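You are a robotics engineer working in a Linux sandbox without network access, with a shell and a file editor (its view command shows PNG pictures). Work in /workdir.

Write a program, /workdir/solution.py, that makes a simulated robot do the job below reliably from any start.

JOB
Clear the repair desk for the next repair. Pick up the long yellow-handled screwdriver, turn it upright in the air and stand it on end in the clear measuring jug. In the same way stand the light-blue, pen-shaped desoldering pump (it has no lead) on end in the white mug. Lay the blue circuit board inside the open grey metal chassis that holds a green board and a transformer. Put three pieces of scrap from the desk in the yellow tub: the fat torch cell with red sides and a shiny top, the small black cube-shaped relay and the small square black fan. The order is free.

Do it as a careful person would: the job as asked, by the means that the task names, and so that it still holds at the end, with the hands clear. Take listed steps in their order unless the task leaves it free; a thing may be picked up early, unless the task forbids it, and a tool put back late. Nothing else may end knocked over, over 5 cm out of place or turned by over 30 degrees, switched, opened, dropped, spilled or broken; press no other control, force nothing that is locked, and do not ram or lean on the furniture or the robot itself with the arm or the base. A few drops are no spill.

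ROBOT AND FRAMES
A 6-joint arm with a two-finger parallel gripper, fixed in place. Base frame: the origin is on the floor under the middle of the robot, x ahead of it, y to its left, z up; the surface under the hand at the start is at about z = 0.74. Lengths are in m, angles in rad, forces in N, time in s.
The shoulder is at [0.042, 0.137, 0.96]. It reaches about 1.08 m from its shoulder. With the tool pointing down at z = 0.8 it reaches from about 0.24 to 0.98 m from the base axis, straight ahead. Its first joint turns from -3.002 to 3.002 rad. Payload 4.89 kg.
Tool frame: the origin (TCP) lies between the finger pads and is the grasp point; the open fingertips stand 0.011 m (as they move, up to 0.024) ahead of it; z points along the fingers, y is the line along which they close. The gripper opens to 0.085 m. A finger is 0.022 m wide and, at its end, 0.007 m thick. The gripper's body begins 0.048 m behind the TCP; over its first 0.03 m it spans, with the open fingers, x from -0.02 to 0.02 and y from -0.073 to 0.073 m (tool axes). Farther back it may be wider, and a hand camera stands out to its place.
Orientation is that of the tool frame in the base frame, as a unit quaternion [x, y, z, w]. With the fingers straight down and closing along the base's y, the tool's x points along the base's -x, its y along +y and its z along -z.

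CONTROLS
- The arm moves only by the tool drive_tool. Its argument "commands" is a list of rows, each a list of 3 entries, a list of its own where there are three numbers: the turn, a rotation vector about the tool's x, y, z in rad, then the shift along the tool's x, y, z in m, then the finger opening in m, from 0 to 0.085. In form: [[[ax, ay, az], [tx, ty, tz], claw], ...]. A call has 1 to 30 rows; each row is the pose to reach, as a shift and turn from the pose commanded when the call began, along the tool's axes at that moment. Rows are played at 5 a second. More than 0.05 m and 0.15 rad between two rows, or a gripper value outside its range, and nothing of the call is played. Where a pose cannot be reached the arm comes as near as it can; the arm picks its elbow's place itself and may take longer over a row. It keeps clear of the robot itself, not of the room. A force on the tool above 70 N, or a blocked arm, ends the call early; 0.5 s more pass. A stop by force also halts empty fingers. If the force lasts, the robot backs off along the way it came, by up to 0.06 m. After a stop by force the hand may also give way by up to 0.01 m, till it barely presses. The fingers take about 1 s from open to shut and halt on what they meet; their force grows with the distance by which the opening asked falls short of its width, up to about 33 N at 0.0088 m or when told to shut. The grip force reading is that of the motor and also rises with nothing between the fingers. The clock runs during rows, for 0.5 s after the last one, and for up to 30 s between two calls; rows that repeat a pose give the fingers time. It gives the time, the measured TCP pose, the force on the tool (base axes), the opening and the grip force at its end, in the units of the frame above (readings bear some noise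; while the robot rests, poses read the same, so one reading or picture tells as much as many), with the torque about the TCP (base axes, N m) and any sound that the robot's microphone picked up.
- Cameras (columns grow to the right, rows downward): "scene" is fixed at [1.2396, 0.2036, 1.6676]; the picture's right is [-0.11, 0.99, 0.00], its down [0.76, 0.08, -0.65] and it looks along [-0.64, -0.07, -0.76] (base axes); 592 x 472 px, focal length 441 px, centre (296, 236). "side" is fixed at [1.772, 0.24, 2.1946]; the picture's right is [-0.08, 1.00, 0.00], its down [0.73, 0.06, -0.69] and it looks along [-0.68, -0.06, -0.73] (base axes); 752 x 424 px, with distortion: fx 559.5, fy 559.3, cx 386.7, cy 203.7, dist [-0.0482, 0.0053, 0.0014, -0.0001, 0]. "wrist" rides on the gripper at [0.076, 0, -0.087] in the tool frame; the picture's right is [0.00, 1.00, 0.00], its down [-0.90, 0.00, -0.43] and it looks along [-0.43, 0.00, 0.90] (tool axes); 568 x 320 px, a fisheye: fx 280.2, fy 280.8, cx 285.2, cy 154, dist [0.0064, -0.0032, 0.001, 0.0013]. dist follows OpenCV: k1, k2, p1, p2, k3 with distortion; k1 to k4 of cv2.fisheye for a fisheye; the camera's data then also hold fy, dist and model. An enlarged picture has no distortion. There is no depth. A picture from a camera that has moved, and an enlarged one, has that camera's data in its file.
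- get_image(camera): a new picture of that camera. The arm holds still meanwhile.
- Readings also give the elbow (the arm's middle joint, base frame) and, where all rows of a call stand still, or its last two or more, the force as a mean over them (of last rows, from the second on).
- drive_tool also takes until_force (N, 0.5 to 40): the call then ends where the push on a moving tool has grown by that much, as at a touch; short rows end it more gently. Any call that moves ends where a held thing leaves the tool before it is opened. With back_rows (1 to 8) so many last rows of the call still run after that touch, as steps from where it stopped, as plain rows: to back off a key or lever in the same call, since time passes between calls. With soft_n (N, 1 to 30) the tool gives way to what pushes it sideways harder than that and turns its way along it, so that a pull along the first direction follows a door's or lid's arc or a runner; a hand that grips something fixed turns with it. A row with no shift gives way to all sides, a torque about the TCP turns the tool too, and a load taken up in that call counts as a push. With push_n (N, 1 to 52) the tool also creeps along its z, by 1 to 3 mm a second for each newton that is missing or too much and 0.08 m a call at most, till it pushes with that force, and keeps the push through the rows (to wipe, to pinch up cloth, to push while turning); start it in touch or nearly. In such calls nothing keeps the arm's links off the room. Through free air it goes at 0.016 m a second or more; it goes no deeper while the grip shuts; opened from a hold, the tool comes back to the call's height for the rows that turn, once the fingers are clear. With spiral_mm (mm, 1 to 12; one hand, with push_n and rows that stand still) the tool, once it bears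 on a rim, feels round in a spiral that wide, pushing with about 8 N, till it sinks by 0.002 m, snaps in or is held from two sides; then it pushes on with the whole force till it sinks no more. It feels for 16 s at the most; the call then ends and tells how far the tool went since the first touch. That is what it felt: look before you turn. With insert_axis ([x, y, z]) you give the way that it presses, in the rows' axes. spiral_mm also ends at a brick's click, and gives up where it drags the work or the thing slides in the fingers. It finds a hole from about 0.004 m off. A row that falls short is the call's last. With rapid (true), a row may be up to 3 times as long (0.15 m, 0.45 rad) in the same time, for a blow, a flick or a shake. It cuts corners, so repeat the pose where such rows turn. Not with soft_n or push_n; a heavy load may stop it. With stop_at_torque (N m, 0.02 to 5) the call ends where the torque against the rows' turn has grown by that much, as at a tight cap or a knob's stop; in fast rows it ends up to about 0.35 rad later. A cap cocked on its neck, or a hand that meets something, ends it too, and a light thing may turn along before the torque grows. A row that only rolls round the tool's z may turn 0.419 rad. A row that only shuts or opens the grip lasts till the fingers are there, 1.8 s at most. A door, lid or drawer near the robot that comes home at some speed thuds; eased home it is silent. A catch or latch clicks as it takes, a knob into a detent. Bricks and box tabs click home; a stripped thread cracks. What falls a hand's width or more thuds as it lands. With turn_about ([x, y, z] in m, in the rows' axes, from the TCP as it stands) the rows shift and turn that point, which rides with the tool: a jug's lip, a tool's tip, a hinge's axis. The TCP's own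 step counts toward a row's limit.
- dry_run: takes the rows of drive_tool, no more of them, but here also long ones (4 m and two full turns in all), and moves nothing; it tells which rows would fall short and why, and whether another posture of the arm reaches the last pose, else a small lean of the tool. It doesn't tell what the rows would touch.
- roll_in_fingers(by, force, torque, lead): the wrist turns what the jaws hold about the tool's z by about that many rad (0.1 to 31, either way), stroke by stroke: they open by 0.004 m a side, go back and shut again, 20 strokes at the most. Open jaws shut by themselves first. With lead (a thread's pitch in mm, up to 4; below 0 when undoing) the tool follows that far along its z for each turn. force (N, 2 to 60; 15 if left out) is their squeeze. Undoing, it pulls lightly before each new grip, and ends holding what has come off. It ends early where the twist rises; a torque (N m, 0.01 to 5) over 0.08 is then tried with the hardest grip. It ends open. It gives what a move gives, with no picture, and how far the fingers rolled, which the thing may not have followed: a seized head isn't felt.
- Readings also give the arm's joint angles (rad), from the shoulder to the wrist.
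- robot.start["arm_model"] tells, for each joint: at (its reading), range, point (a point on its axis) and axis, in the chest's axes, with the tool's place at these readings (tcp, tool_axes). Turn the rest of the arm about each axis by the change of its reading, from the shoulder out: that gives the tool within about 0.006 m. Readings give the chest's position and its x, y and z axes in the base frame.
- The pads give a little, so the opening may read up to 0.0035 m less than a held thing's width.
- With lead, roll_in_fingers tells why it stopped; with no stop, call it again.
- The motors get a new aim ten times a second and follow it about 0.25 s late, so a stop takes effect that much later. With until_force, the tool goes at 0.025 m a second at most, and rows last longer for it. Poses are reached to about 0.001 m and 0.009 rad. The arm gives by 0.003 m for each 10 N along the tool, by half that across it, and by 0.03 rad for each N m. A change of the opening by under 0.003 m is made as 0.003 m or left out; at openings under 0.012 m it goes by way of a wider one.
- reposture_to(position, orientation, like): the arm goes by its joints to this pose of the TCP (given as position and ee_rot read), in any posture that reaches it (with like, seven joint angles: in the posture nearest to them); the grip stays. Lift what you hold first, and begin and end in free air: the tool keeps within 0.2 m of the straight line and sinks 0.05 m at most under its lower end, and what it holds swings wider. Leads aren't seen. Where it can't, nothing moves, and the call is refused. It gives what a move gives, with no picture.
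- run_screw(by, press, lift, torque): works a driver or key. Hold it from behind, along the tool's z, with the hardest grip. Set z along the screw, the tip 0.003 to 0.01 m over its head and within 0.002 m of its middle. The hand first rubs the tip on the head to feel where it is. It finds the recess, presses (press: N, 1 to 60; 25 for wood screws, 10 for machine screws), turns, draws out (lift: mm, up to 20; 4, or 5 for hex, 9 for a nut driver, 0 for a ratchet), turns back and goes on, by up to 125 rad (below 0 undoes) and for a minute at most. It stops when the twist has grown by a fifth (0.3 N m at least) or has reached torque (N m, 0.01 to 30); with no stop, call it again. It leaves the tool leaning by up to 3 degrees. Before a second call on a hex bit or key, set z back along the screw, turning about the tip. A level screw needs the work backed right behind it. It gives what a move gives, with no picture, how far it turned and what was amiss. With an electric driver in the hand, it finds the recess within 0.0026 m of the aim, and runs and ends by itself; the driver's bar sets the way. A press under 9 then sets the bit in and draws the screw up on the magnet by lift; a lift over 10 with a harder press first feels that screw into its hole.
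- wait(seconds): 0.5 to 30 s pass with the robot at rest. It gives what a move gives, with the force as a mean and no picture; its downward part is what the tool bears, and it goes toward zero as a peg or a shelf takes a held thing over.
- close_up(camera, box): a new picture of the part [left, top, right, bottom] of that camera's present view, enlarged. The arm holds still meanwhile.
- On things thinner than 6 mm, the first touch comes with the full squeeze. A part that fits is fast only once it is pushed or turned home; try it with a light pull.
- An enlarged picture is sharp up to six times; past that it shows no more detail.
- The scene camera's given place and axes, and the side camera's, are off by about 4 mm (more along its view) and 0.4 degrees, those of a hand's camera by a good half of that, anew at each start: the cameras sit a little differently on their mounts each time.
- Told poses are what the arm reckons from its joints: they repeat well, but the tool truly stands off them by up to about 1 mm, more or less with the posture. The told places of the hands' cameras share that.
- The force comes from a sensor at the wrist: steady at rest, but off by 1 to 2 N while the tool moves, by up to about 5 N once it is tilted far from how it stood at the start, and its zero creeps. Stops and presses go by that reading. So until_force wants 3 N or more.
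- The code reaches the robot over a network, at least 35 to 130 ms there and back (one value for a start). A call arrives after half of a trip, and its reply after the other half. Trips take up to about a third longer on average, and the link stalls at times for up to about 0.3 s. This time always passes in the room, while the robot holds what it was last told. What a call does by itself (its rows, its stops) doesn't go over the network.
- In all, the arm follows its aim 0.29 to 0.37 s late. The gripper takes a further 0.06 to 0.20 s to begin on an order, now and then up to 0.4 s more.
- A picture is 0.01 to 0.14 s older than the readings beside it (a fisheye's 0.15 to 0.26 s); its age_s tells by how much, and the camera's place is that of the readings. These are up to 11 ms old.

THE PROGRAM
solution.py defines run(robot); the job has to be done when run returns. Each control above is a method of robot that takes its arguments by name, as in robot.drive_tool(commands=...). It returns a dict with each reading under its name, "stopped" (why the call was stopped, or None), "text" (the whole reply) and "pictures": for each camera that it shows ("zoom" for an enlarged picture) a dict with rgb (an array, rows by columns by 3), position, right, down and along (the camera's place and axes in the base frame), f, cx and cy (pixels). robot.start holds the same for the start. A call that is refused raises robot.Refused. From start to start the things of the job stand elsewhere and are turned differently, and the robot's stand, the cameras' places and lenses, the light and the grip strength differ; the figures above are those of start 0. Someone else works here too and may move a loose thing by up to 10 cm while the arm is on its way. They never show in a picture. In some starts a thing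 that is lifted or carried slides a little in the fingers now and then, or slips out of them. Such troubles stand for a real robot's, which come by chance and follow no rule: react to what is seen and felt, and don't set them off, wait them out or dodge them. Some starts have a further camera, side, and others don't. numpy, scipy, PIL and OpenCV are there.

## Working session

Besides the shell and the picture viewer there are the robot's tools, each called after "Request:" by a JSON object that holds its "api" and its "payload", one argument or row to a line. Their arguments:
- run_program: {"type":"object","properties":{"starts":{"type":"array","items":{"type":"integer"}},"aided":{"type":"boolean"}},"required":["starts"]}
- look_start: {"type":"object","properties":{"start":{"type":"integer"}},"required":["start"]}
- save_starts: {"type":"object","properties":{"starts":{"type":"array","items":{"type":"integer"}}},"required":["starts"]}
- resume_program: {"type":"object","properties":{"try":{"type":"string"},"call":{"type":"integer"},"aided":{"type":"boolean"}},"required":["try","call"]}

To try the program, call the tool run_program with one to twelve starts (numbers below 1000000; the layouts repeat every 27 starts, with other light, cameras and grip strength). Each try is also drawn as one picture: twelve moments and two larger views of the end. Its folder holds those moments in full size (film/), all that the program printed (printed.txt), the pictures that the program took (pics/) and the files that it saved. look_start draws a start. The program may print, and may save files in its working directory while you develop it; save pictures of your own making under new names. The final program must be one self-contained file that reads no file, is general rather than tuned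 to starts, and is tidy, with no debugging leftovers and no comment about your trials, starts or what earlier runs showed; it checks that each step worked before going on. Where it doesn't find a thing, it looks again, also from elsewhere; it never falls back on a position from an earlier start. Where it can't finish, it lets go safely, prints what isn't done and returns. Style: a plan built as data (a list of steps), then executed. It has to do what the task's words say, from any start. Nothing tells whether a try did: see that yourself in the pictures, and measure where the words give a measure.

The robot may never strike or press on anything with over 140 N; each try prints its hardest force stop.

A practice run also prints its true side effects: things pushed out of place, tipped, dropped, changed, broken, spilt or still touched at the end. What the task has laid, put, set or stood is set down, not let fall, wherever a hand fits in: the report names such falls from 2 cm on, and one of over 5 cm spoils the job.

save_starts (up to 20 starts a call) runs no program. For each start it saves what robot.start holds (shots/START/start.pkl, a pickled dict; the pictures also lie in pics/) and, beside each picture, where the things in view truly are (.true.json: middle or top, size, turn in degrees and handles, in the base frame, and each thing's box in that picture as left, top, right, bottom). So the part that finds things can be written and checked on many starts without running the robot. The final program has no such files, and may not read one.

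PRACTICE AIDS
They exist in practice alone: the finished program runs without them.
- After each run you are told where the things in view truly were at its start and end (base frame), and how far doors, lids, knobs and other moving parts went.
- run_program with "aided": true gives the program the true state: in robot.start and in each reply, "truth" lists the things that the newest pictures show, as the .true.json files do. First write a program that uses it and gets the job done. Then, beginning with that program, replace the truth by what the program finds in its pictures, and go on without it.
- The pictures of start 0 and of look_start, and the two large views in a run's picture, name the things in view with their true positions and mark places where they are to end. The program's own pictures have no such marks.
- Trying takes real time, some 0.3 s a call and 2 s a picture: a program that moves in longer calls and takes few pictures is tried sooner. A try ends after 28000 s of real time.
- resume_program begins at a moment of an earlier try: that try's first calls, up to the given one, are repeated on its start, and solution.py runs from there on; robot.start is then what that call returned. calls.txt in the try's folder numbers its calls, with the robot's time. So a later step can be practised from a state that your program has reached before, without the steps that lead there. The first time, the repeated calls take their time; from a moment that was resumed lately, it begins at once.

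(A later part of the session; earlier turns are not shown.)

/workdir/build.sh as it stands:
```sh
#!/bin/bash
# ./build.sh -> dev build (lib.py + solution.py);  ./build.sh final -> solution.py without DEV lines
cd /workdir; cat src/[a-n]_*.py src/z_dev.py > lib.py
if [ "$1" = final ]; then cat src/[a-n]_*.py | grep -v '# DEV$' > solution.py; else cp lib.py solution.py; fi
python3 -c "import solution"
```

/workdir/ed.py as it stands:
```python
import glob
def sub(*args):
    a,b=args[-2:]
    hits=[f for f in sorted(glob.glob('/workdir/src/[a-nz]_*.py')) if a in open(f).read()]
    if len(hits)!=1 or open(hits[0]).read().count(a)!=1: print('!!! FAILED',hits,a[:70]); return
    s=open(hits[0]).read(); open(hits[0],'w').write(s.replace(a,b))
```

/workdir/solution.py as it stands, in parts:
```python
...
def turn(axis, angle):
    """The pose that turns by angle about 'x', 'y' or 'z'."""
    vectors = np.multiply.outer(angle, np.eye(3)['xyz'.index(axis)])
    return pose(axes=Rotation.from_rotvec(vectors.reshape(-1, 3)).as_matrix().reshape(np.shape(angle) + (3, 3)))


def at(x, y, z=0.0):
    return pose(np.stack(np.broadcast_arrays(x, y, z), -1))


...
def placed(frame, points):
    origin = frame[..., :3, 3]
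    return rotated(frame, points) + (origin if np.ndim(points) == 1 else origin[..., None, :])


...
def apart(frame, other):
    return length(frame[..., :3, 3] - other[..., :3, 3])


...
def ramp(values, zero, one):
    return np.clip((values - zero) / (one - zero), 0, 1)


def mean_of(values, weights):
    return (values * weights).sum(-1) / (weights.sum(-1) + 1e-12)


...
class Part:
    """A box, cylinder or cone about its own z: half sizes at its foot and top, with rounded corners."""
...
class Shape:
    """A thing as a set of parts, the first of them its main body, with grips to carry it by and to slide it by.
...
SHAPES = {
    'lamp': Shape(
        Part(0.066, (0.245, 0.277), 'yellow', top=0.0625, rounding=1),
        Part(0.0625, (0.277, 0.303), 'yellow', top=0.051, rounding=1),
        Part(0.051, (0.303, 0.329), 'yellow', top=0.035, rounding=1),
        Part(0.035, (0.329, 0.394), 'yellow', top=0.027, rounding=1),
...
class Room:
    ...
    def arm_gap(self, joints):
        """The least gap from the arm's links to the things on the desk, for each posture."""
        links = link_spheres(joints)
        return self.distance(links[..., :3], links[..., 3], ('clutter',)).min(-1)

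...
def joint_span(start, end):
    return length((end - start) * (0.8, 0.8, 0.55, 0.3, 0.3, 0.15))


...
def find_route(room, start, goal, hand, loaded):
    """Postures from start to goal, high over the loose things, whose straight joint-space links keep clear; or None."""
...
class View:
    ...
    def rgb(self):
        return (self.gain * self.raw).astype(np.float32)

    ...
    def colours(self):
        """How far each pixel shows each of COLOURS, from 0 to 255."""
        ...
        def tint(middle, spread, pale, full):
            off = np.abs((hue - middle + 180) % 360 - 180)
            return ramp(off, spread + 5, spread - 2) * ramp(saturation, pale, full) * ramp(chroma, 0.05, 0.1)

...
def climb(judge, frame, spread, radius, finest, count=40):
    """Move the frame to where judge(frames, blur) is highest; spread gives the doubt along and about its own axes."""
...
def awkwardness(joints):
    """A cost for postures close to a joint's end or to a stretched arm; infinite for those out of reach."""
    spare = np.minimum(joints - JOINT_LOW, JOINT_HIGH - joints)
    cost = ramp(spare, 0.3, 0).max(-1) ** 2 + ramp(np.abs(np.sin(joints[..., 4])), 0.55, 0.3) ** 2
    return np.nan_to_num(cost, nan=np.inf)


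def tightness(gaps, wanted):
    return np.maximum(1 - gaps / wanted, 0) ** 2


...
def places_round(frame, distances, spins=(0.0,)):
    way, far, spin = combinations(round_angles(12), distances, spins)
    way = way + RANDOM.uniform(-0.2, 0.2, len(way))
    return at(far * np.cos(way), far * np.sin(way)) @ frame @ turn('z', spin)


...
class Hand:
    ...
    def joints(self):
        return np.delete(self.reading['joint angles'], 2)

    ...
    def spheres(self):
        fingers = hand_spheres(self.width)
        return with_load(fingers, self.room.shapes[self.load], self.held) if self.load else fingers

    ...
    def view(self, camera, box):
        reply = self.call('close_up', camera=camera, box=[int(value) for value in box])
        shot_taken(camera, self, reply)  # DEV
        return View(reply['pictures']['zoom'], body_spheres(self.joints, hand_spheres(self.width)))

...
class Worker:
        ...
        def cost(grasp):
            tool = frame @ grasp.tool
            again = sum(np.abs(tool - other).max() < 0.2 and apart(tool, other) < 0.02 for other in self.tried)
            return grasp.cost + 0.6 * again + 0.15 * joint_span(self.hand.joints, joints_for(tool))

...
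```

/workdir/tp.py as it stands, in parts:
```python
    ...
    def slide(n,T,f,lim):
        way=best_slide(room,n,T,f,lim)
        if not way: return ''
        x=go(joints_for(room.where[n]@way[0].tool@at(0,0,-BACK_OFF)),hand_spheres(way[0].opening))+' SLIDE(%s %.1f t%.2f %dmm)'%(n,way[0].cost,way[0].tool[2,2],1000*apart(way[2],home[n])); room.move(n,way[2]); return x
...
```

```bash
cd /workdir && python3 - <<'E'
from ed import sub
sub('"""Edge samples (point, run, the normals of both faces, crease, colour) and face samples (point, area, colour)."""','"""Samples of edges (point, run, both faces\' normals, crease, colour) and of faces (point, area, colour)."""')
sub("""    'relay': [Shape(Part((0.0145, 0.0115), (0, 0.023), 'black', lid='slate'), symmetry=2, grips=SHAPES['relay'].grips[:1])],""",
"""    'relay': [Shape(Part((0.0145, 0.0115), (0, 0.023), 'black', lid='slate'), symmetry=2,
                    grips=SHAPES['relay'].grips[:1])],""")
sub("""                cv2.circle(self.free, (int(spot[0]), int(spot[1])), int(1.2 * self.focus * (radius + 0.003) / depth), 0, -1)
""","""                size = 1.2 * self.focus * (radius + 0.003) / depth
                cv2.circle(self.free, (int(spot[0]), int(spot[1])), int(size), 0, -1)
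""")
sub("""                tint(140, 25, 0.15, 0.3), tint(190, 12, 0.35, 0.47), tint(223, 11, 0.18, 0.4), tint(353, 13, 0.25, 0.42),
                grey * ramp(value, 0.58, 0.4), grey * (0.3 * ramp(value, 0.55, 0.4) + 0.7 * ramp(value, 0.38, 0.24)),
""","""                tint(140, 25, 0.15, 0.3), tint(190, 12, 0.35, 0.47), tint(223, 11, 0.18, 0.4),
                tint(353, 13, 0.25, 0.42), grey * ramp(value, 0.58, 0.4),
                grey * (0.3 * ramp(value, 0.55, 0.4) + 0.7 * ramp(value, 0.38, 0.24)),
""")
sub("""        return mean_of(match, weight), (mean_of(self.colours[(*inside, colour)], area) - 0.7 * spilt) / 255, in_sight
""","""        filled = mean_of(self.colours[(*inside, colour)], area)
        return mean_of(match, weight), (filled - 0.7 * spilt) / 255, in_sight
""")
sub('''"""For each frame: how well the shape's edges and its colours match the picture, and how much of it is in sight."""''','''"""For each frame: how well the shape's edges and colours match the picture, and how much of it is in sight."""''')
sub("""            votes += view.beside_robot[cells] * np.where(blue > 0.92 * red, blue > 0.4 * np.percentile(view.rgb[..., 2], 93), -0.5)
""","""            bright = blue > 0.4 * np.percentile(view.rgb[..., 2], 93)
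            votes += view.beside_robot[cells] * np.where(blue > 0.92 * red, bright, -0.5)
""")
sub("""                cost[usable] += 0.3 * awkwardness(joints) + 0.6 * tightness(gaps, 0.022) + 0.45 * tightness(loose, 0.014)
""","""                cost[usable] += 0.3 * (awkwardness(joints) + 2 * tightness(gaps, 0.022) + 1.5 * tightness(loose, 0.014))
""")
sub("""            low, fall = corners[..., 2].min(1) - box.floor, placed(spots, shape.middle)[:, 2] - box.floor - shape.middle[2]
""","""            low = corners[..., 2].min(1) - box.floor
            fall = placed(spots, shape.middle)[:, 2] - box.floor - shape.middle[2]
""")
sub("""                strain = awkwardness(joints) + 0.5 * joint_span(joints, posture) + tightness(room.arm_gap(joints), 0.035)
                cost[some] += np.fmin(strain, 9) / len(raised)
""","""                strain = awkwardness(joints) + tightness(room.arm_gap(joints), 0.035)
                cost[some] += np.fmin(strain + 0.5 * joint_span(joints, posture), 9) / len(raised)
""")
sub("""        aside = np.sign(lean) * (wall.top[0] - wall.wall - rod.foot[0] / np.cos(lean))
        return turn('z', spin) @ at(aside - (wall.span[1] - vessel.floor) * np.tan(lean), 0, vessel.floor) @ turn('y', lean)
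""","""        at_rim = np.sign(lean) * (wall.top[0] - wall.wall - rod.foot[0] / np.cos(lean))
        at_floor = at_rim - (wall.span[1] - vessel.floor) * np.tan(lean)
        return turn('z', spin) @ at(at_floor, 0, vessel.floor) @ turn('y', lean)
""")
sub("""        route = None if np.isnan(joints[0]) else find_route(self.room, self.joints, joints, self.spheres(), bool(self.load))
        if route is None:
""","""        route = not np.isnan(joints[0]) and find_route(self.room, self.joints, joints, self.spheres(), bool(self.load))
        if not route:
""")
sub('''"""The frame, score and shape of each match, the best first; a thing that was upset may lie on its side or on others."""''','''"""The frame, score and shape of each match, the best first; an upset thing may lie toppled or propped up."""''')
sub("""            judge = partial(score, shape, views, least_sight=1.5)
            propped, mark = climb(judge, at(0, 0, 0.012) @ frame, (0.012, 0.012, 0.015, 0.3, 0.3, 0.2), shape.radius, finest, 80)
""","""            judge, spread = partial(score, shape, views, least_sight=1.5), (0.012, 0.012, 0.015, 0.3, 0.3, 0.2)
            propped, mark = climb(judge, at(0, 0, 0.012) @ frame, spread, shape.radius, finest, 80)
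""")
sub("""        return [match for k, match in enumerate(found) if all(apart(match[0], better[0]) > 0.02 for better in found[:k])]
""","""        return [match for k, match in enumerate(found) if all(apart(match[0], other[0]) > 0.02 for other in found[:k])]
""")
sub('''"""Slide the container, the thing or what stands beside it, if the hand lacks room; tells whether that was done."""''','''"""Slide the container, the thing or what stands beside it, if the hand lacks room; True if that was done."""''')
sub("""            self.slide(name, [home, *places_round(home, (0.01, 0.02, 0.03))], lambda frame: 50 * apart(frame, home), np.inf)
""","""            targets = [home, *places_round(home, (0.01, 0.02, 0.03))]
            self.slide(name, targets, lambda frame: 50 * apart(frame, home), np.inf)
""")
sub('''"""Lower the thing till it touches; returns how far above its planned place it is, or None if that went wrong."""''','''"""Lower the thing till it touches; returns its height over the planned place, or None if that went wrong."""''')
E
awk 'length>120 && !/# DEV$/ {print FILENAME": "FNR": "length}' src/[a-n]_*.py; ./build.sh final; grep -n -B3 -A2 '^# -----' solution.py | head -120; wc solution.py; ./build.sh; OMP_NUM_THREADS=1 python3 tp.py 14,25
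```

```text
30-    """A thing is not seen, from near by or anywhere on the desk."""
31-
32-
33:# ---------------------------------------------------------------- poses (4 x 4 matrices, or stacks of them)
34-
35-def pose(position=(0, 0, 0), axes=np.eye(3)):
--
111-    return np.arange(count) * 2 * np.pi / count
112-
113-
114:# ---------------------------------------------------------------- the arm's geometry
115-
116-SHOULDER = np.array([0.06, 0.0, 0.96])
--
208-                           beads(bend - 0.022 * link, bend + 0.075 * link, 0.048, 4)], -2)
209-
210-
211:# ---------------------------------------------------------------- solids
212-
213-COLOURS = [None, 'yellow', 'wood', 'green', 'cyan', 'blue', 'red', 'slate', 'black', 'white', 'print']
--
453-               for side in (-np.pi / 2, np.pi / 2) for span in ((0.0425, 0.0441), (0.0441, 0.0492))])
454-
455-
456:# ---------------------------------------------------------------- keeping clear
457-
458-FAR = 0.06
--
634-    return None
635-
636-
637:# ---------------------------------------------------------------- seeing
638-
639-class View:
--
766-    return gain
767-
768-
769:# ---------------------------------------------------------------- finding things
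770-
771-def score(shape, views, frames, blur, least_sight=0.3):
--
927-
928-
929-
930:# ---------------------------------------------------------------- choosing poses
931-
932-BACK_OFF = 0.07
--
1075-    return best
1076-
1077-
1078:# ---------------------------------------------------------------- the kinds of step
1079-
1080-@dataclass
--
1224-        return f'push the {self.thing} back to its place'
1225-
1226-
1227:# ---------------------------------------------------------------- driving the robot
1228-
1229-class Hand:
--
1334-        raise Setback(f'the {name} slipped out of the fingers')
1335-
1336-
1337:# ---------------------------------------------------------------- looking
1338-
1339-SEEN = 0.33
--
1528-        return length(placed(tool @ hand.held, shape.corners) - placed(before, shape.corners)).max()
1529-
1530-
1531:# ---------------------------------------------------------------- doing the job
1532-
1533-NEAR_HOME = 0.036
 1786 10561 91657 solution.py
14 T0.4 bo 0.5 t29 1.7 f14 @-34,21 t6; fa 0.1 t14 1.5 f22; ce 0.0 t0 1.1 f2; re 0.3 t29 1.8 f22; sc 0.4 t11 0.9 SLIDE(screwdriver 0.0 t-1.00 90mm); pu 0.7 t6 0.2
25 T3.8 bo 0.0 t0 0.8 f-2 @66,-53 t3; fa 0.0 t7 1.2 f21 SLIDE(tub 0.8 t-0.54 119mm) SLIDE(fan 0.6 t-0.73 89mm) 20s; ce 0.0 t0 1.7 f10; re 0.1 t7 1.7 f23; BACK SLIDE(tub 0.7 t-0.81 10mm); sc 0.0 t40 0.1; pu 0.0 t46 0.1
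```

```bash
cd /workdir && sed -i '1{/^$/d}' src/i_poses.py && ./build.sh final && grep -n -B4 'choosing poses' solution.py; ./build.sh; cp -r src bak/src_ctx7_1
```

```text
925-    def distance(self, points):
926-        return ndimage.map_coordinates(self.gaps, ((points - self.origin) / GRID).T, order=1, cval=0.2)
927-
928-
929:# ---------------------------------------------------------------- choosing poses
```

Request:
{"api": "run_program", "payload": {
  "starts": [999,1000,1001,1002,1003,1004,1005,1006,1007],
  "aided": false
}}

```text
start 999: the program ran to its end; ended at 392 s after 179 calls; force stops 0; side effects: none; picture: runs/026_start999/film.png
truly, at the start (base frame, m): red torch cell middle [0.224, 0.358, 0.771], turned 78.0 degrees; flat cell tub middle [0.551, -0.126, 0.78], turned 83.0 degrees; blunt flat screwdriver middle [0.319, 0.26, 0.75], turned 180.0 degrees; jug top [0.714, -0.04, 0.744], turned 59.0 degrees; desoldering pump middle [0.393, 0.53, 0.75], turned -5.0 degrees; test mug top [0.259, 0.145, 0.747], turned 44.0 degrees; circuit board middle [0.942, -0.106, 0.747], turned 19.0 degrees; open receiver chassis middle [0.36, -0.085, 0.772], turned -82.0 degrees; relay middle [0.873, 0.148, 0.752], turned 39.0 degrees; salvaged fan middle [0.727, -0.201, 0.75], turned 137.0 degrees; yellow clamp lamp top switch middle [0.645, -0.285, 1.153], turned to -0.0 degrees (shut 0.0, open 44.0); thick copper wire spool middle [0.473, -0.367, 0.77], turned -41.0 degrees; speaker driver middle [0.555, -0.297, 0.757], turned -129.0 degrees; medium capacitor middle [0.561, -0.391, 0.76], turned 46.0 degrees; ring choke middle [0.422, -0.259, 0.747], turned 94.0 degrees; tied wire bundle middle [0.517, -0.495, 0.747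], turned 41.0 degrees
truly, at the end (base frame, m): red torch cell middle [0.542, -0.165, 0.775], turned -37.0 degrees; flat cell tub middle [0.551, -0.126, 0.78], turned 83.0 degrees; blunt flat screwdriver middle [0.754, -0.056, 0.845], turned 157.0 degrees; jug top [0.714, -0.04, 0.744], turned 59.0 degrees; desoldering pump middle [0.268, 0.169, 0.836], turned -107.0 degrees; test mug top [0.259, 0.145, 0.747], turned 44.0 degrees; circuit board middle [0.324, -0.093, 0.768], turned -70.0 degrees; open receiver chassis middle [0.36, -0.085, 0.772], turned -82.0 degrees; relay middle [0.563, -0.119, 0.776], turned 8.0 degrees; salvaged fan middle [0.561, -0.119, 0.754], turned 171.0 degrees; yellow clamp lamp top switch middle [0.645, -0.285, 1.153], turned to -0.0 degrees (shut 0.0, open 44.0)
truly, parts that move: yellow clamp lamp top switch turns from 0 (shut) to 44 (open) degrees: -0 at the start, -0 to -0 on the way, -0 at the end; capacitor tester test button slides from 0 (shut) to 3 (open) mm: -0 at the start, -0 to -0 on the way, -0 at the end; bench power supply power switch turns from 0 (shut) to 44 (open) degrees: -0 at the start, -0 to -0 on the way, -0 at the end; remote tester power switch turns from 0 (shut) to 44 (open) degrees: -0 at the start, -0 to -0 on the way, -0 at the end; second salvaged fan rotor turns from 0 (shut) to 360 (open) degrees: 0 at the start, 0 to 0.2 on the way, 0.2 at the end; open-backed remote power button slides from 0 (shut) to 3 (open) mm: -0 at the start, -0 to -0 on the way, -0 at the end; repair desk right drawer slides from 0 (shut) to 390 (open) mm: 0 at the start, 0 to 0 on the way, 0 at the end; capacitor discharger discharge button slides from 0 (shut) to 3 (open) mm: -0 at the start, -0 to -0 on the way,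 -0 at the end

start 1000: the program ran to its end; ended at 416 s after 179 calls; force stops 0; side effects: none; picture: runs/026_start1000/film.png
truly, at the start (base frame, m): red torch cell middle [0.427, -0.295, 0.771], turned -52.0 degrees; flat cell tub middle [0.291, -0.734, 0.78], turned 152.0 degrees; blunt flat screwdriver middle [0.392, -0.221, 0.75], turned -154.0 degrees; jug top [0.452, -0.638, 0.744], turned -135.0 degrees; desoldering pump middle [0.549, -0.102, 0.75], turned 161.0 degrees; test mug top [0.187, -0.281, 0.747], turned -9.0 degrees; circuit board middle [0.242, -0.918, 0.747], turned -164.0 degrees; open receiver chassis middle [0.124, -0.527, 0.772], turned -127.0 degrees; relay middle [0.399, -0.925, 0.752], turned 158.0 degrees; salvaged fan middle [0.515, -0.741, 0.75], turned -89.0 degrees; test mug middle [0.204, -0.284, 0.787], turned -9.0 degrees; pliers middle [0.376, -0.412, 0.748], turned -135.0 degrees; open-backed remote power button middle [0.517, -0.406, 0.764], slid to -0.0 (shut 0.0, open 0.003); yellow penlight cell middle [0.552, -0.291, 0.759], turned 163.0 degrees; stubby screwdriver middle [0.417, -0.488, 0.756], turned -125.0 degrees; open-backed remote middle [0.537, -0.339, 0.751], turned 163.0 degrees
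truly, at the end (base frame, m): red torch cell middle [0.323, -0.76, 0.775], turned -50.0 degrees; flat cell tub middle [0.291, -0.734, 0.78], turned 152.0 degrees; blunt flat screwdriver middle [0.471, -0.598, 0.845], turned -117.0 degrees; jug top [0.452, -0.638, 0.744], turned -135.0 degrees; desoldering pump middle [0.211, -0.288, 0.837], turned 158.0 degrees; circuit board middle [0.048, -0.553, 0.751], turned 50.0 degrees; open receiver chassis middle [0.124, -0.527, 0.772], turned -127.0 degrees; relay middle [0.261, -0.753, 0.773], turned 152.0 degrees; salvaged fan middle [0.288, -0.724, 0.754], turned -120.0 degrees
truly, parts that move: open-backed remote power button slides from 0 (shut) to 3 (open) mm: -0 at the start, -0 to -0 on the way, -0 at the end; bench power supply power switch turns from 0 (shut) to 44 (open) degrees: -0 at the start, -0 to -0 on the way, -0 at the end; capacitor tester test button slides from 0 (shut) to 3 (open) mm: -0 at the start, -0 to -0 on the way, -0 at the end; yellow clamp lamp top switch turns from 0 (shut) to 44 (open) degrees: -0 at the start, -0 to -0 on the way, -0 at the end; second salvaged fan rotor turns from 0 (shut) to 360 (open) degrees: 0 at the start, 0 to 0 on the way, 0 at the end; remote tester power switch turns from 0 (shut) to 44 (open) degrees: -0 at the start, -0 to -0 on the way, -0 at the end; repair desk right drawer slides from 0 (shut) to 390 (open) mm: 0 at the start, 0 to 0 on the way, 0 at the end; capacitor discharger discharge button slides from 0 (shut) to 3 (open) mm: -0 at the start, -0 to -0 on the way, -0 at the end

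start 1001: the program ran to its end; ended at 416 s after 193 calls; force stops 0; side effects: none; picture: runs/026_start1001/film.png
truly, at the start (base frame, m): red torch cell middle [0.197, 0.628, 0.771], turned -21.0 degrees; flat cell tub middle [0.695, 0.244, 0.78], turned -145.0 degrees; blunt flat screwdriver middle [0.254, 0.339, 0.75], turned -135.0 degrees; jug top [0.638, 0.452, 0.744], turned -45.0 degrees; desoldering pump middle [0.123, 0.512, 0.75], turned -135.0 degrees; circuit board middle [0.88, 0.208, 0.747], turned 137.0 degrees; open receiver chassis middle [0.499, 0.112, 0.772], turned 44.0 degrees; relay middle [0.72, 0.543, 0.752], turned 51.0 degrees; salvaged fan middle [0.821, 0.418, 0.75], turned -58.0 degrees; yellow penlight cell middle [0.291, 0.552, 0.759], turned -107.0 degrees; open-backed remote middle [0.339, 0.537, 0.751], turned -107.0 degrees; open-backed remote power button middle [0.406, 0.517, 0.764], slid to -0.0 (shut 0.0, open 0.003); relay middle [0.283, 0.665, 0.752], turned -25.0 degrees; pliers middle [0.412, 0.376, 0.748], turned -45.0 degrees; reservoir capacitor middle [0.435, 0.626, 0.765], turned -45.0 degrees; test mug middle [0.371, 0.283, 0.787], turned 134.0 degrees
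truly, at the end (base frame, m): red torch cell middle [0.706, 0.219, 0.795], turned -137.0 degrees; flat cell tub middle [0.695, 0.244, 0.78], turned -144.0 degrees; blunt flat screwdriver middle [0.646, 0.45, 0.83], turned 161.0 degrees; jug top [0.638, 0.452, 0.744], turned -45.0 degrees; desoldering pump middle [0.385, 0.296, 0.836], turned -84.0 degrees; circuit board middle [0.581, 0.128, 0.752], turned 139.0 degrees; open receiver chassis middle [0.499, 0.112, 0.772], turned 45.0 degrees; relay middle [0.734, 0.258, 0.763], turned -104.0 degrees; salvaged fan middle [0.686, 0.245, 0.754], turned -54.0 degrees
truly, parts that move: open-backed remote power button slides from 0 (shut) to 3 (open) mm: -0 at the start, -0 to -0 on the way, -0 at the end; capacitor tester test button slides from 0 (shut) to 3 (open) mm: -0 at the start, -0 to -0 on the way, -0 at the end; yellow clamp lamp top switch turns from 0 (shut) to 44 (open) degrees: -0 at the start, -0 to -0 on the way, -0 at the end; remote tester power switch turns from 0 (shut) to 44 (open) degrees: -0 at the start, -0 to -0 on the way, -0 at the end; second salvaged fan rotor turns from 0 (shut) to 360 (open) degrees: -0 at the start, -0 to -0 on the way, -0 at the end; repair desk right drawer slides from 0 (shut) to 390 (open) mm: 0 at the start, 0 to 0 on the way, 0 at the end; capacitor discharger discharge button slides from 0 (shut) to 3 (open) mm: -0 at the start, -0 to -0 on the way, -0 at the end

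start 1002: the program ran to its end; ended at 443 s after 208 calls; force stops 0; side effects: none; picture: runs/026_start1002/film.png
truly, at the start (base frame, m): red torch cell middle [0.417, 0.554, 0.771], turned -160.0 degrees; flat cell tub middle [0.6, -0.01, 0.78], turned -90.0 degrees; blunt flat screwdriver middle [0.329, 0.47, 0.75], turned 72.0 degrees; jug top [0.671, 0.168, 0.744], turned -90.0 degrees; desoldering pump middle [0.219, 0.613, 0.75], turned 66.0 degrees; test mug top [0.243, 0.3, 0.747], turned -77.0 degrees; circuit board middle [0.86, -0.01, 0.747], turned 96.0 degrees; open receiver chassis middle [0.37, 0.033, 0.772], turned -14.0 degrees; relay middle [0.688, -0.103, 0.752], turned -123.0 degrees; salvaged fan middle [0.832, 0.187, 0.75], turned 22.0 degrees; test mug middle [0.247, 0.283, 0.787], turned -77.0 degrees; pliers middle [0.457, 0.274, 0.748], turned -90.0 degrees; stubby screwdriver middle [0.54, 0.25, 0.756], turned -80.0 degrees; open-backed remote power button middle [0.553, 0.378, 0.764], slid to -0.0 (shut 0.0, open 0.003); remote tester power switch middle [0.596, 0.26, 0.771], turned to -0.0 degrees (shut 0.0, open 44.0); open-backed remote middle [0.52, 0.44, 0.751], turned -152.0 degrees
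truly, at the end (base frame, m): red torch cell middle [0.598, -0.052, 0.794], turned 152.0 degrees; flat cell tub middle [0.6, -0.01, 0.78], turned -90.0 degrees; blunt flat screwdriver middle [0.711, 0.161, 0.845], turned 168.0 degrees; jug top [0.671, 0.168, 0.744], turned -90.0 degrees; desoldering pump middle [0.267, 0.291, 0.837], turned 162.0 degrees; test mug top [0.243, 0.3, 0.747], turned -77.0 degrees; circuit board middle [0.418, -0.031, 0.751], turned 67.0 degrees; open receiver chassis middle [0.37, 0.033, 0.772], turned -14.0 degrees; relay middle [0.577, 0.03, 0.755], turned 36.0 degrees; salvaged fan middle [0.594, -0.015, 0.754], turned -69.0 degrees
truly, parts that move: open-backed remote power button slides from 0 (shut) to 3 (open) mm: -0 at the start, -0 to -0 on the way, -0 at the end; remote tester power switch turns from 0 (shut) to 44 (open) degrees: -0 at the start, -0 to -0 on the way, -0 at the end; capacitor tester test button slides from 0 (shut) to 3 (open) mm: -0 at the start, -0 to -0 on the way, -0 at the end; yellow clamp lamp top switch turns from 0 (shut) to 44 (open) degrees: -0 at the start, -0 to -0 on the way, -0 at the end; second salvaged fan rotor turns from 0 (shut) to 360 (open) degrees: 0 at the start, 0 to 0.1 on the way, 0.1 at the end; capacitor discharger discharge button slides from 0 (shut) to 3 (open) mm: -0 at the start, -0 to -0 on the way, -0 at the end

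start 1003: the program ran to its end; ended at 398 s after 180 calls; force stops 0; side effects: none; picture: runs/026_start1003/film.png
truly, at the start (base frame, m): red torch cell middle [0.328, 0.105, 0.771], turned 104.0 degrees; flat cell tub middle [0.778, -0.35, 0.78], turned 83.0 degrees; blunt flat screwdriver middle [0.419, 0.06, 0.75], turned 180.0 degrees; jug top [0.771, -0.132, 0.744], turned -90.0 degrees; desoldering pump middle [0.406, 0.239, 0.75], turned 158.0 degrees; test mug top [0.426, -0.019, 0.747], turned -105.0 degrees; circuit board middle [0.912, -0.107, 0.747], turned -173.0 degrees; open receiver chassis middle [0.43, -0.285, 0.772], turned -95.0 degrees; relay middle [0.962, 0.004, 0.752], turned 177.0 degrees; salvaged fan middle [0.974, -0.273, 0.75], turned 26.0 degrees; ring choke middle [0.522, -0.459, 0.747], turned 94.0 degrees; test mug middle [0.421, -0.036, 0.787], turned -105.0 degrees
truly, at the end (base frame, m): red torch cell middle [0.768, -0.332, 0.795], turned -60.0 degrees; flat cell tub middle [0.778, -0.35, 0.78], turned 83.0 degrees; blunt flat screwdriver middle [0.81, -0.132, 0.844], turned 175.0 degrees; jug top [0.771, -0.132, 0.744], turned -90.0 degrees; desoldering pump middle [0.411, -0.04, 0.837], turned 51.0 degrees; circuit board middle [0.378, -0.337, 0.752], turned 171.0 degrees; open receiver chassis middle [0.43, -0.285, 0.772], turned -95.0 degrees; relay middle [0.786, -0.374, 0.776], turned 31.0 degrees; salvaged fan middle [0.779, -0.344, 0.754], turned 84.0 degrees; yellow clamp lamp top switch middle [0.745, -0.485, 1.153], turned to -0.0 degrees (shut 0.0, open 44.0)
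truly, parts that move: yellow clamp lamp top switch turns from 0 (shut) to 44 (open) degrees: -0 at the start, -0 to -0 on the way, -0 at the end; capacitor tester test button slides from 0 (shut) to 3 (open) mm: -0 at the start, -0 to -0 on the way, -0 at the end; bench power supply power switch turns from 0 (shut) to 44 (open) degrees: -0 at the start, -0 to -0 on the way, -0 at the end; bench power supply voltage knob turns from -90 (shut) to 90 (open) degrees: -90 at the start, -90 to -90 on the way, -90 at the end; remote tester power switch turns from 0 (shut) to 44 (open) degrees: -0 at the start, -0 to -0 on the way, -0 at the end; second salvaged fan rotor turns from 0 (shut) to 360 (open) degrees: 0 at the start, 0 to 0 on the way, -0 at the end; capacitor discharger discharge button slides from 0 (shut) to 3 (open) mm: -0 at the start, -0 to -0 on the way, -0 at the end; open-backed remote power button slides from 0 (shut) to 3 (open) mm: -0 at the start, -0 to -0 on the way, -0 at the end

start 1004: the program ran to its end; ended at 439 s after 191 calls; force stops 0; side effects: none; picture: runs/026_start1004/film.png
truly, at the start (base frame, m): red torch cell middle [0.262, -0.135, 0.771], turned 92.0 degrees; flat cell tub middle [0.662, -0.473, 0.78], turned 84.0 degrees; blunt flat screwdriver middle [0.369, -0.09, 0.75], turned 180.0 degrees; jug top [0.72, -0.282, 0.744], turned -90.0 degrees; desoldering pump middle [0.338, 0.181, 0.75], turned 78.0 degrees; test mug top [0.402, 0.009, 0.747], turned 175.0 degrees; circuit board middle [0.758, -0.633, 0.747], turned -87.0 degrees; open receiver chassis middle [0.327, -0.384, 0.772], turned -78.0 degrees; relay middle [0.821, -0.444, 0.752], turned 16.0 degrees; salvaged fan middle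 [0.916, -0.498, 0.75], turned 65.0 degrees; open-backed remote power button middle [0.603, -0.072, 0.764], slid to -0.0 (shut 0.0, open 0.003); yellow penlight cell middle [0.546, 0.034, 0.759], turned -152.0 degrees; open-backed remote middle [0.57, -0.01, 0.751], turned -152.0 degrees; reservoir capacitor middle [0.7, -0.015, 0.765], turned -90.0 degrees; capacitor tester test button middle [0.912, -0.016, 0.94], slid to -0.0 (shut 0.0, open 0.003); large capacitor middle [0.71, 0.04, 0.762], turned -90.0 degrees
truly, at the end (base frame, m): red torch cell middle [0.643, -0.438, 0.776], turned -16.0 degrees; flat cell tub middle [0.661, -0.471, 0.78], turned 83.0 degrees; blunt flat screwdriver middle [0.752, -0.307, 0.844], turned 150.0 degrees; jug top [0.721, -0.281, 0.744], turned -91.0 degrees; desoldering pump middle [0.388, -0.013, 0.837], turned 57.0 degrees; test mug top [0.402, 0.009, 0.747], turned 175.0 degrees; circuit board middle [0.289, -0.46, 0.751], turned 101.0 degrees; open receiver chassis middle [0.327, -0.384, 0.772], turned -78.0 degrees; relay middle [0.662, -0.505, 0.776], turned 64.0 degrees; salvaged fan middle [0.666, -0.493, 0.754], turned -73.0 degrees
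truly, parts that move: open-backed remote power button slides from 0 (shut) to 3 (open) mm: -0 at the start, -0 to -0 on the way, -0 at the end; capacitor tester test button slides from 0 (shut) to 3 (open) mm: -0 at the start, -0 to -0 on the way, -0 at the end; bench power supply power switch turns from 0 (shut) to 44 (open) degrees: -0 at the start, -0 to -0 on the way, -0 at the end; bench power supply voltage knob turns from -90 (shut) to 90 (open) degrees: -90 at the start, -90 to -90 on the way, -90 at the end; yellow clamp lamp top switch turns from 0 (shut) to 44 (open) degrees: -0 at the start, -0 to -0 on the way, -0 at the end; remote tester power switch turns from 0 (shut) to 44 (open) degrees: -0 at the start, -0 to -0 on the way, -0 at the end; second salvaged fan rotor turns from 0 (shut) to 360 (open) degrees: 0 at the start, 0 to 1.5 on the way, 1.5 at the end; repair desk right drawer slides from 0 (shut) to 390 (open) mm: 0 at the start, 0 to 0 on the way, 0 at the end

start 1005: the program ran to its end; ended at 471 s after 197 calls; force stops 0; side effects: none; picture: runs/026_start1005/film.png
truly, at the start (base frame, m): red torch cell middle [0.395, 0.341, 0.771], turned -45.0 degrees; flat cell tub middle [0.673, -0.286, 0.78], turned 135.0 degrees; blunt flat screwdriver middle [0.492, 0.239, 0.75], turned -86.0 degrees; jug top [0.771, -0.082, 0.744], turned -90.0 degrees; desoldering pump middle [0.3, 0.326, 0.75], turned -98.0 degrees; circuit board middle [0.79, -0.439, 0.747], turned -112.0 degrees; open receiver chassis middle [0.427, -0.243, 0.772], turned -6.0 degrees; relay middle [0.801, -0.325, 0.752], turned -105.0 degrees; salvaged fan middle [1.048, -0.312, 0.75], turned -92.0 degrees; yellow clamp lamp top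 switch middle [0.744, -0.435, 1.153], turned to -0.0 degrees (shut 0.0, open 44.0); measuring jug middle [0.771, -0.096, 0.812], turned -90.0 degrees; test mug middle [0.376, -0.016, 0.787], turned 103.0 degrees; stubby screwdriver middle [0.64, 0.0, 0.756], turned -80.0 degrees; remote tester power switch middle [0.696, 0.01, 0.771], turned to -0.0 degrees (shut 0.0, open 44.0); pliers middle [0.557, 0.024, 0.748], turned -90.0 degrees; ring choke middle [0.522, -0.409, 0.747], turned 94.0 degrees
truly, at the end (base frame, m): red torch cell middle [0.644, -0.258, 0.792], turned -97.0 degrees; flat cell tub middle [0.673, -0.286, 0.78], turned 135.0 degrees; blunt flat screwdriver middle [0.774, -0.089, 0.83], turned 104.0 degrees; jug top [0.771, -0.081, 0.744], turned -90.0 degrees; desoldering pump middle [0.382, -0.008, 0.835], turned -88.0 degrees; test mug top [0.38, -0.033, 0.747], turned 103.0 degrees; circuit board middle [0.488, -0.295, 0.751], turned -9.0 degrees; open receiver chassis middle [0.427, -0.243, 0.772], turned -6.0 degrees; relay middle [0.69, -0.299, 0.776], turned -76.0 degrees; salvaged fan middle [0.679, -0.289, 0.754], turned -135.0 degrees; yellow clamp lamp top switch middle [0.744, -0.435, 1.153], turned to -0.0 degrees (shut 0.0, open 44.0)
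truly, parts that move: yellow clamp lamp top switch turns from 0 (shut) to 44 (open) degrees: -0 at the start, -0 to -0 on the way, -0 at the end; remote tester power switch turns from 0 (shut) to 44 (open) degrees: -0 at the start, -0 to -0 on the way, -0 at the end; capacitor tester test button slides from 0 (shut) to 3 (open) mm: -0 at the start, -0 to -0 on the way, -0 at the end; bench power supply power switch turns from 0 (shut) to 44 (open) degrees: -0 at the start, -0 to -0 on the way, -0 at the end; bench power supply voltage knob turns from -90 (shut) to 90 (open) degrees: -90 at the start, -90 to -90 on the way, -90 at the end; second salvaged fan rotor turns from 0 (shut) to 360 (open) degrees: 0 at the start, -0.1 to 0.7 on the way, 0.7 at the end; open-backed remote power button slides from 0 (shut) to 3 (open) mm: -0 at the start, -0 to -0 on the way, -0 at the end; repair desk right drawer slides from 0 (shut) to 390 (open) mm: 0 at the start, 0 to 0 on the way, 0 at the end

start 1006: the program ran to its end; ended at 400 s after 177 calls; force stops 0; side effects: none; picture: runs/026_start1006/film.png
truly, at the start (base frame, m): red torch cell middle [0.242, 0.584, 0.771], turned 129.0 degrees; flat cell tub middle [0.585, -0.038, 0.78], turned 70.0 degrees; blunt flat screwdriver middle [0.264, 0.328, 0.75], turned -3.0 degrees; jug top [0.671, 0.168, 0.744], turned -90.0 degrees; desoldering pump middle [0.33, 0.585, 0.75], turned -71.0 degrees; circuit board middle [0.728, -0.111, 0.747], turned 72.0 degrees; open receiver chassis middle [0.36, 0.015, 0.772], turned -82.0 degrees; relay middle [0.752, -0.003, 0.752], turned -93.0 degrees; salvaged fan middle [0.842, -0.015, 0.75], turned 109.0 degrees; test mug middle [0.32,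 0.232, 0.787], turned -90.0 degrees; yellow penlight cell middle [0.496, 0.484, 0.759], turned -152.0 degrees; open-backed remote middle [0.52, 0.44, 0.751], turned -152.0 degrees; pliers middle [0.457, 0.274, 0.748], turned -90.0 degrees; open-backed remote power button middle [0.553, 0.378, 0.764], slid to -0.0 (shut 0.0, open 0.003); relay middle [0.57, 0.57, 0.752], turned -70.0 degrees; stubby screwdriver middle [0.54, 0.25, 0.756], turned -80.0 degrees
truly, at the end (base frame, m): red torch cell middle [0.594, -0.001, 0.775], turned -162.0 degrees; flat cell tub middle [0.585, -0.038, 0.78], turned 70.0 degrees; blunt flat screwdriver middle [0.643, 0.2, 0.845], turned -52.0 degrees; jug top [0.671, 0.168, 0.744], turned -90.0 degrees; desoldering pump middle [0.321, 0.276, 0.837], turned -95.0 degrees; test mug top [0.32, 0.25, 0.747], turned -91.0 degrees; circuit board middle [0.32, -0.05, 0.752], turned 0.0 degrees; open receiver chassis middle [0.36, 0.015, 0.772], turned -82.0 degrees; relay middle [0.58, -0.048, 0.776], turned -136.0 degrees; salvaged fan middle [0.587, -0.05, 0.754], turned 6.0 degrees
truly, parts that move: open-backed remote power button slides from 0 (shut) to 3 (open) mm: -0 at the start, -0 to -0 on the way, -0 at the end; capacitor tester test button slides from 0 (shut) to 3 (open) mm: -0 at the start, -0 to -0 on the way, -0 at the end; bench power supply power switch turns from 0 (shut) to 44 (open) degrees: -0 at the start, -0 to -0 on the way, -0 at the end; yellow clamp lamp top switch turns from 0 (shut) to 44 (open) degrees: -0 at the start, -0 to -0 on the way, -0 at the end; remote tester power switch turns from 0 (shut) to 44 (open) degrees: -0 at the start, -0 to -0 on the way, -0 at the end; second salvaged fan rotor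 turns from 0 (shut) to 360 (open) degrees: 0 at the start, -0.1 to 0 on the way, 0 at the end; repair desk right drawer slides from 0 (shut) to 390 (open) mm: 0 at the start, 0 to 0 on the way, 0 at the end; capacitor discharger discharge button slides from 0 (shut) to 3 (open) mm: -0 at the start, -0 to -0 on the way, -0 at the end

start 1007: the program ran to its end; ended at 395 s after 177 calls; force stops 0; side effects: none; picture: runs/026_start1007/film.png
truly, at the start (base frame, m): red torch cell middle [0.371, -0.003, 0.771], turned -156.0 degrees; flat cell tub middle [0.62, -0.494, 0.78], turned 75.0 degrees; blunt flat screwdriver middle [0.369, -0.09, 0.75], turned 180.0 degrees; jug top [0.721, -0.282, 0.744], turned -90.0 degrees; desoldering pump middle [0.306, 0.086, 0.75], turned 172.0 degrees; test mug top [0.33, -0.208, 0.747], turned 48.0 degrees; circuit board middle [0.87, -0.372, 0.747], turned -73.0 degrees; open receiver chassis middle [0.41, -0.435, 0.772], turned -82.0 degrees; relay middle [0.938, -0.176, 0.752], turned -114.0 degrees; salvaged fan middle [0.957, -0.494, 0.75], turned -19.0 degrees; blue torch cell middle [0.67, 0.27, 0.771], turned -90.0 degrees; relay middle [0.62, 0.12, 0.752], turned -70.0 degrees; yellow penlight cell middle [0.546, 0.035, 0.759], turned -152.0 degrees; medium capacitor middle [0.7, 0.095, 0.76], turned -90.0 degrees; bench power supply voltage knob middle [0.906, 0.192, 0.935], turned to -90.0 degrees (shut -90.0, open 90.0); small motor middle [0.735, 0.28, 0.761], turned -90.0 degrees
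truly, at the end (base frame, m): red torch cell middle [0.597, -0.476, 0.794], turned 35.0 degrees; flat cell tub middle [0.619, -0.494, 0.78], turned 75.0 degrees; blunt flat screwdriver middle [0.7, -0.318, 0.844], turned 60.0 degrees; jug top [0.719, -0.282, 0.744], turned -89.0 degrees; desoldering pump middle [0.352, -0.195, 0.836], turned -147.0 degrees; test mug top [0.33, -0.208, 0.747], turned 48.0 degrees; circuit board middle [0.372, -0.506, 0.752], turned -170.0 degrees; open receiver chassis middle [0.41, -0.435, 0.772], turned -82.0 degrees; relay middle [0.607, -0.537, 0.762], turned -110.0 degrees; salvaged fan middle [0.63, -0.49, 0.754], turned -14.0 degrees
truly, parts that move: bench power supply voltage knob turns from -90 (shut) to 90 (open) degrees: -90 at the start, -90 to -90 on the way, -90 at the end; bench power supply power switch turns from 0 (shut) to 44 (open) degrees: -0 at the start, -0 to -0 on the way, -0 at the end; capacitor tester test button slides from 0 (shut) to 3 (open) mm: -0 at the start, -0 to -0 on the way, -0 at the end; yellow clamp lamp top switch turns from 0 (shut) to 44 (open) degrees: -0 at the start, -0 to -0 on the way, -0 at the end; second salvaged fan rotor turns from 0 (shut) to 360 (open) degrees: 0 at the start, 0 to 0 on the way, 0 at the end; remote tester power switch turns from 0 (shut) to 44 (open) degrees: -0 at the start, -0 to -0 on the way, -0 at the end; open-backed remote power button slides from 0 (shut) to 3 (open) mm: -0 at the start, -0 to -0 on the way, -0 at the end; repair desk right drawer slides from 0 (shut) to 390 (open) mm: 0 at the start, 0 to 0 on the way, 0 at the end
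```

```bash
cd /workdir; python3 lg.py 026 | cut -c1-170 | grep -v ' grasp '
```

```text
== 026_start1000 lean 0.090 bo158 fa207 ce259 re303 sc356 pu407
#15 cabinet [.863 -.609] .393 .785
== 026_start1001 lean 0.090 bo165 fa212 ce264 re312 sc363 pu410
#21 track board [1] [.231 -.422] .310
#21 SETBACK 98.6 the board has been moved
== 026_start1002 lean 0.090 bo117 fa164 ce216 re270 sc350 pu437
#15 cabinet [.117 .613] .137 -1.320
#55 track screwdriver [1] [-.742 .037] .063
#55 SETBACK 292.6 the screwdriver has been moved
#56 near jug 1 [[[.667 .169] .463] [[.606 .023] .254]]
#71 SLIDE pump inf .912 [.076 -.048]
#74 slid [1.900 -2.100 -.300]
== 026_start1003 lean 0.090 bo137 fa185 ce238 re290 sc342 pu391
#22 load board [.191 -1.533 .564] [.084 -.039 .004] .515 .394 .054
#61 track jug [1] [2.147 .522] .396
#72 load pump [-.801 1.514 4.2] [.015 .007 .019] .633 .334 .019
== 026_start1004 lean 0.090 bo138 fa194 ce247 re289 sc366 pu427
#42 done? cell .385 [.045 .033 .025] [-.261 -.937 .233]
#55 track screwdriver [1] [-4.0 -2.614] .006
#55 SETBACK 313.4 the screwdriver has been moved
#78 done? pump .407 [.003 .019 .098] [-.990 .026 -.135]
== 026_start1005 lean 0.090 bo159 fa244 ce296 re346 sc407 pu465
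#22 load board [-.416 1.322 1.290] [.022 -.111 .010] .531 .321 .069
#27 SLIDE fan inf .709 [-.051 .074]
#30 slid [.300 -1.600 .800]
== 026_start1006 lean 0.090 bo114 fa168 ce224 re272 sc343 pu394
#49 load relay [.833 -1.405 1.108] [.015 -.081 .009] .678 .573 .022
#53 near jug 1 [[[.672 .169] .473]]
#61 track jug [2] [-1.604 1.447] .397
== 026_start1007 lean 0.090 bo114 fa172 ce225 re283 sc339 pu388
== 026_start999 lean 0.090 bo117 fa177 ce230 re279 sc334 pu386
#60 placing 2.568 [.003 -.010 .105] [-1.000 -.000 -.000] .012 [-.990 -.004 -.143]
```

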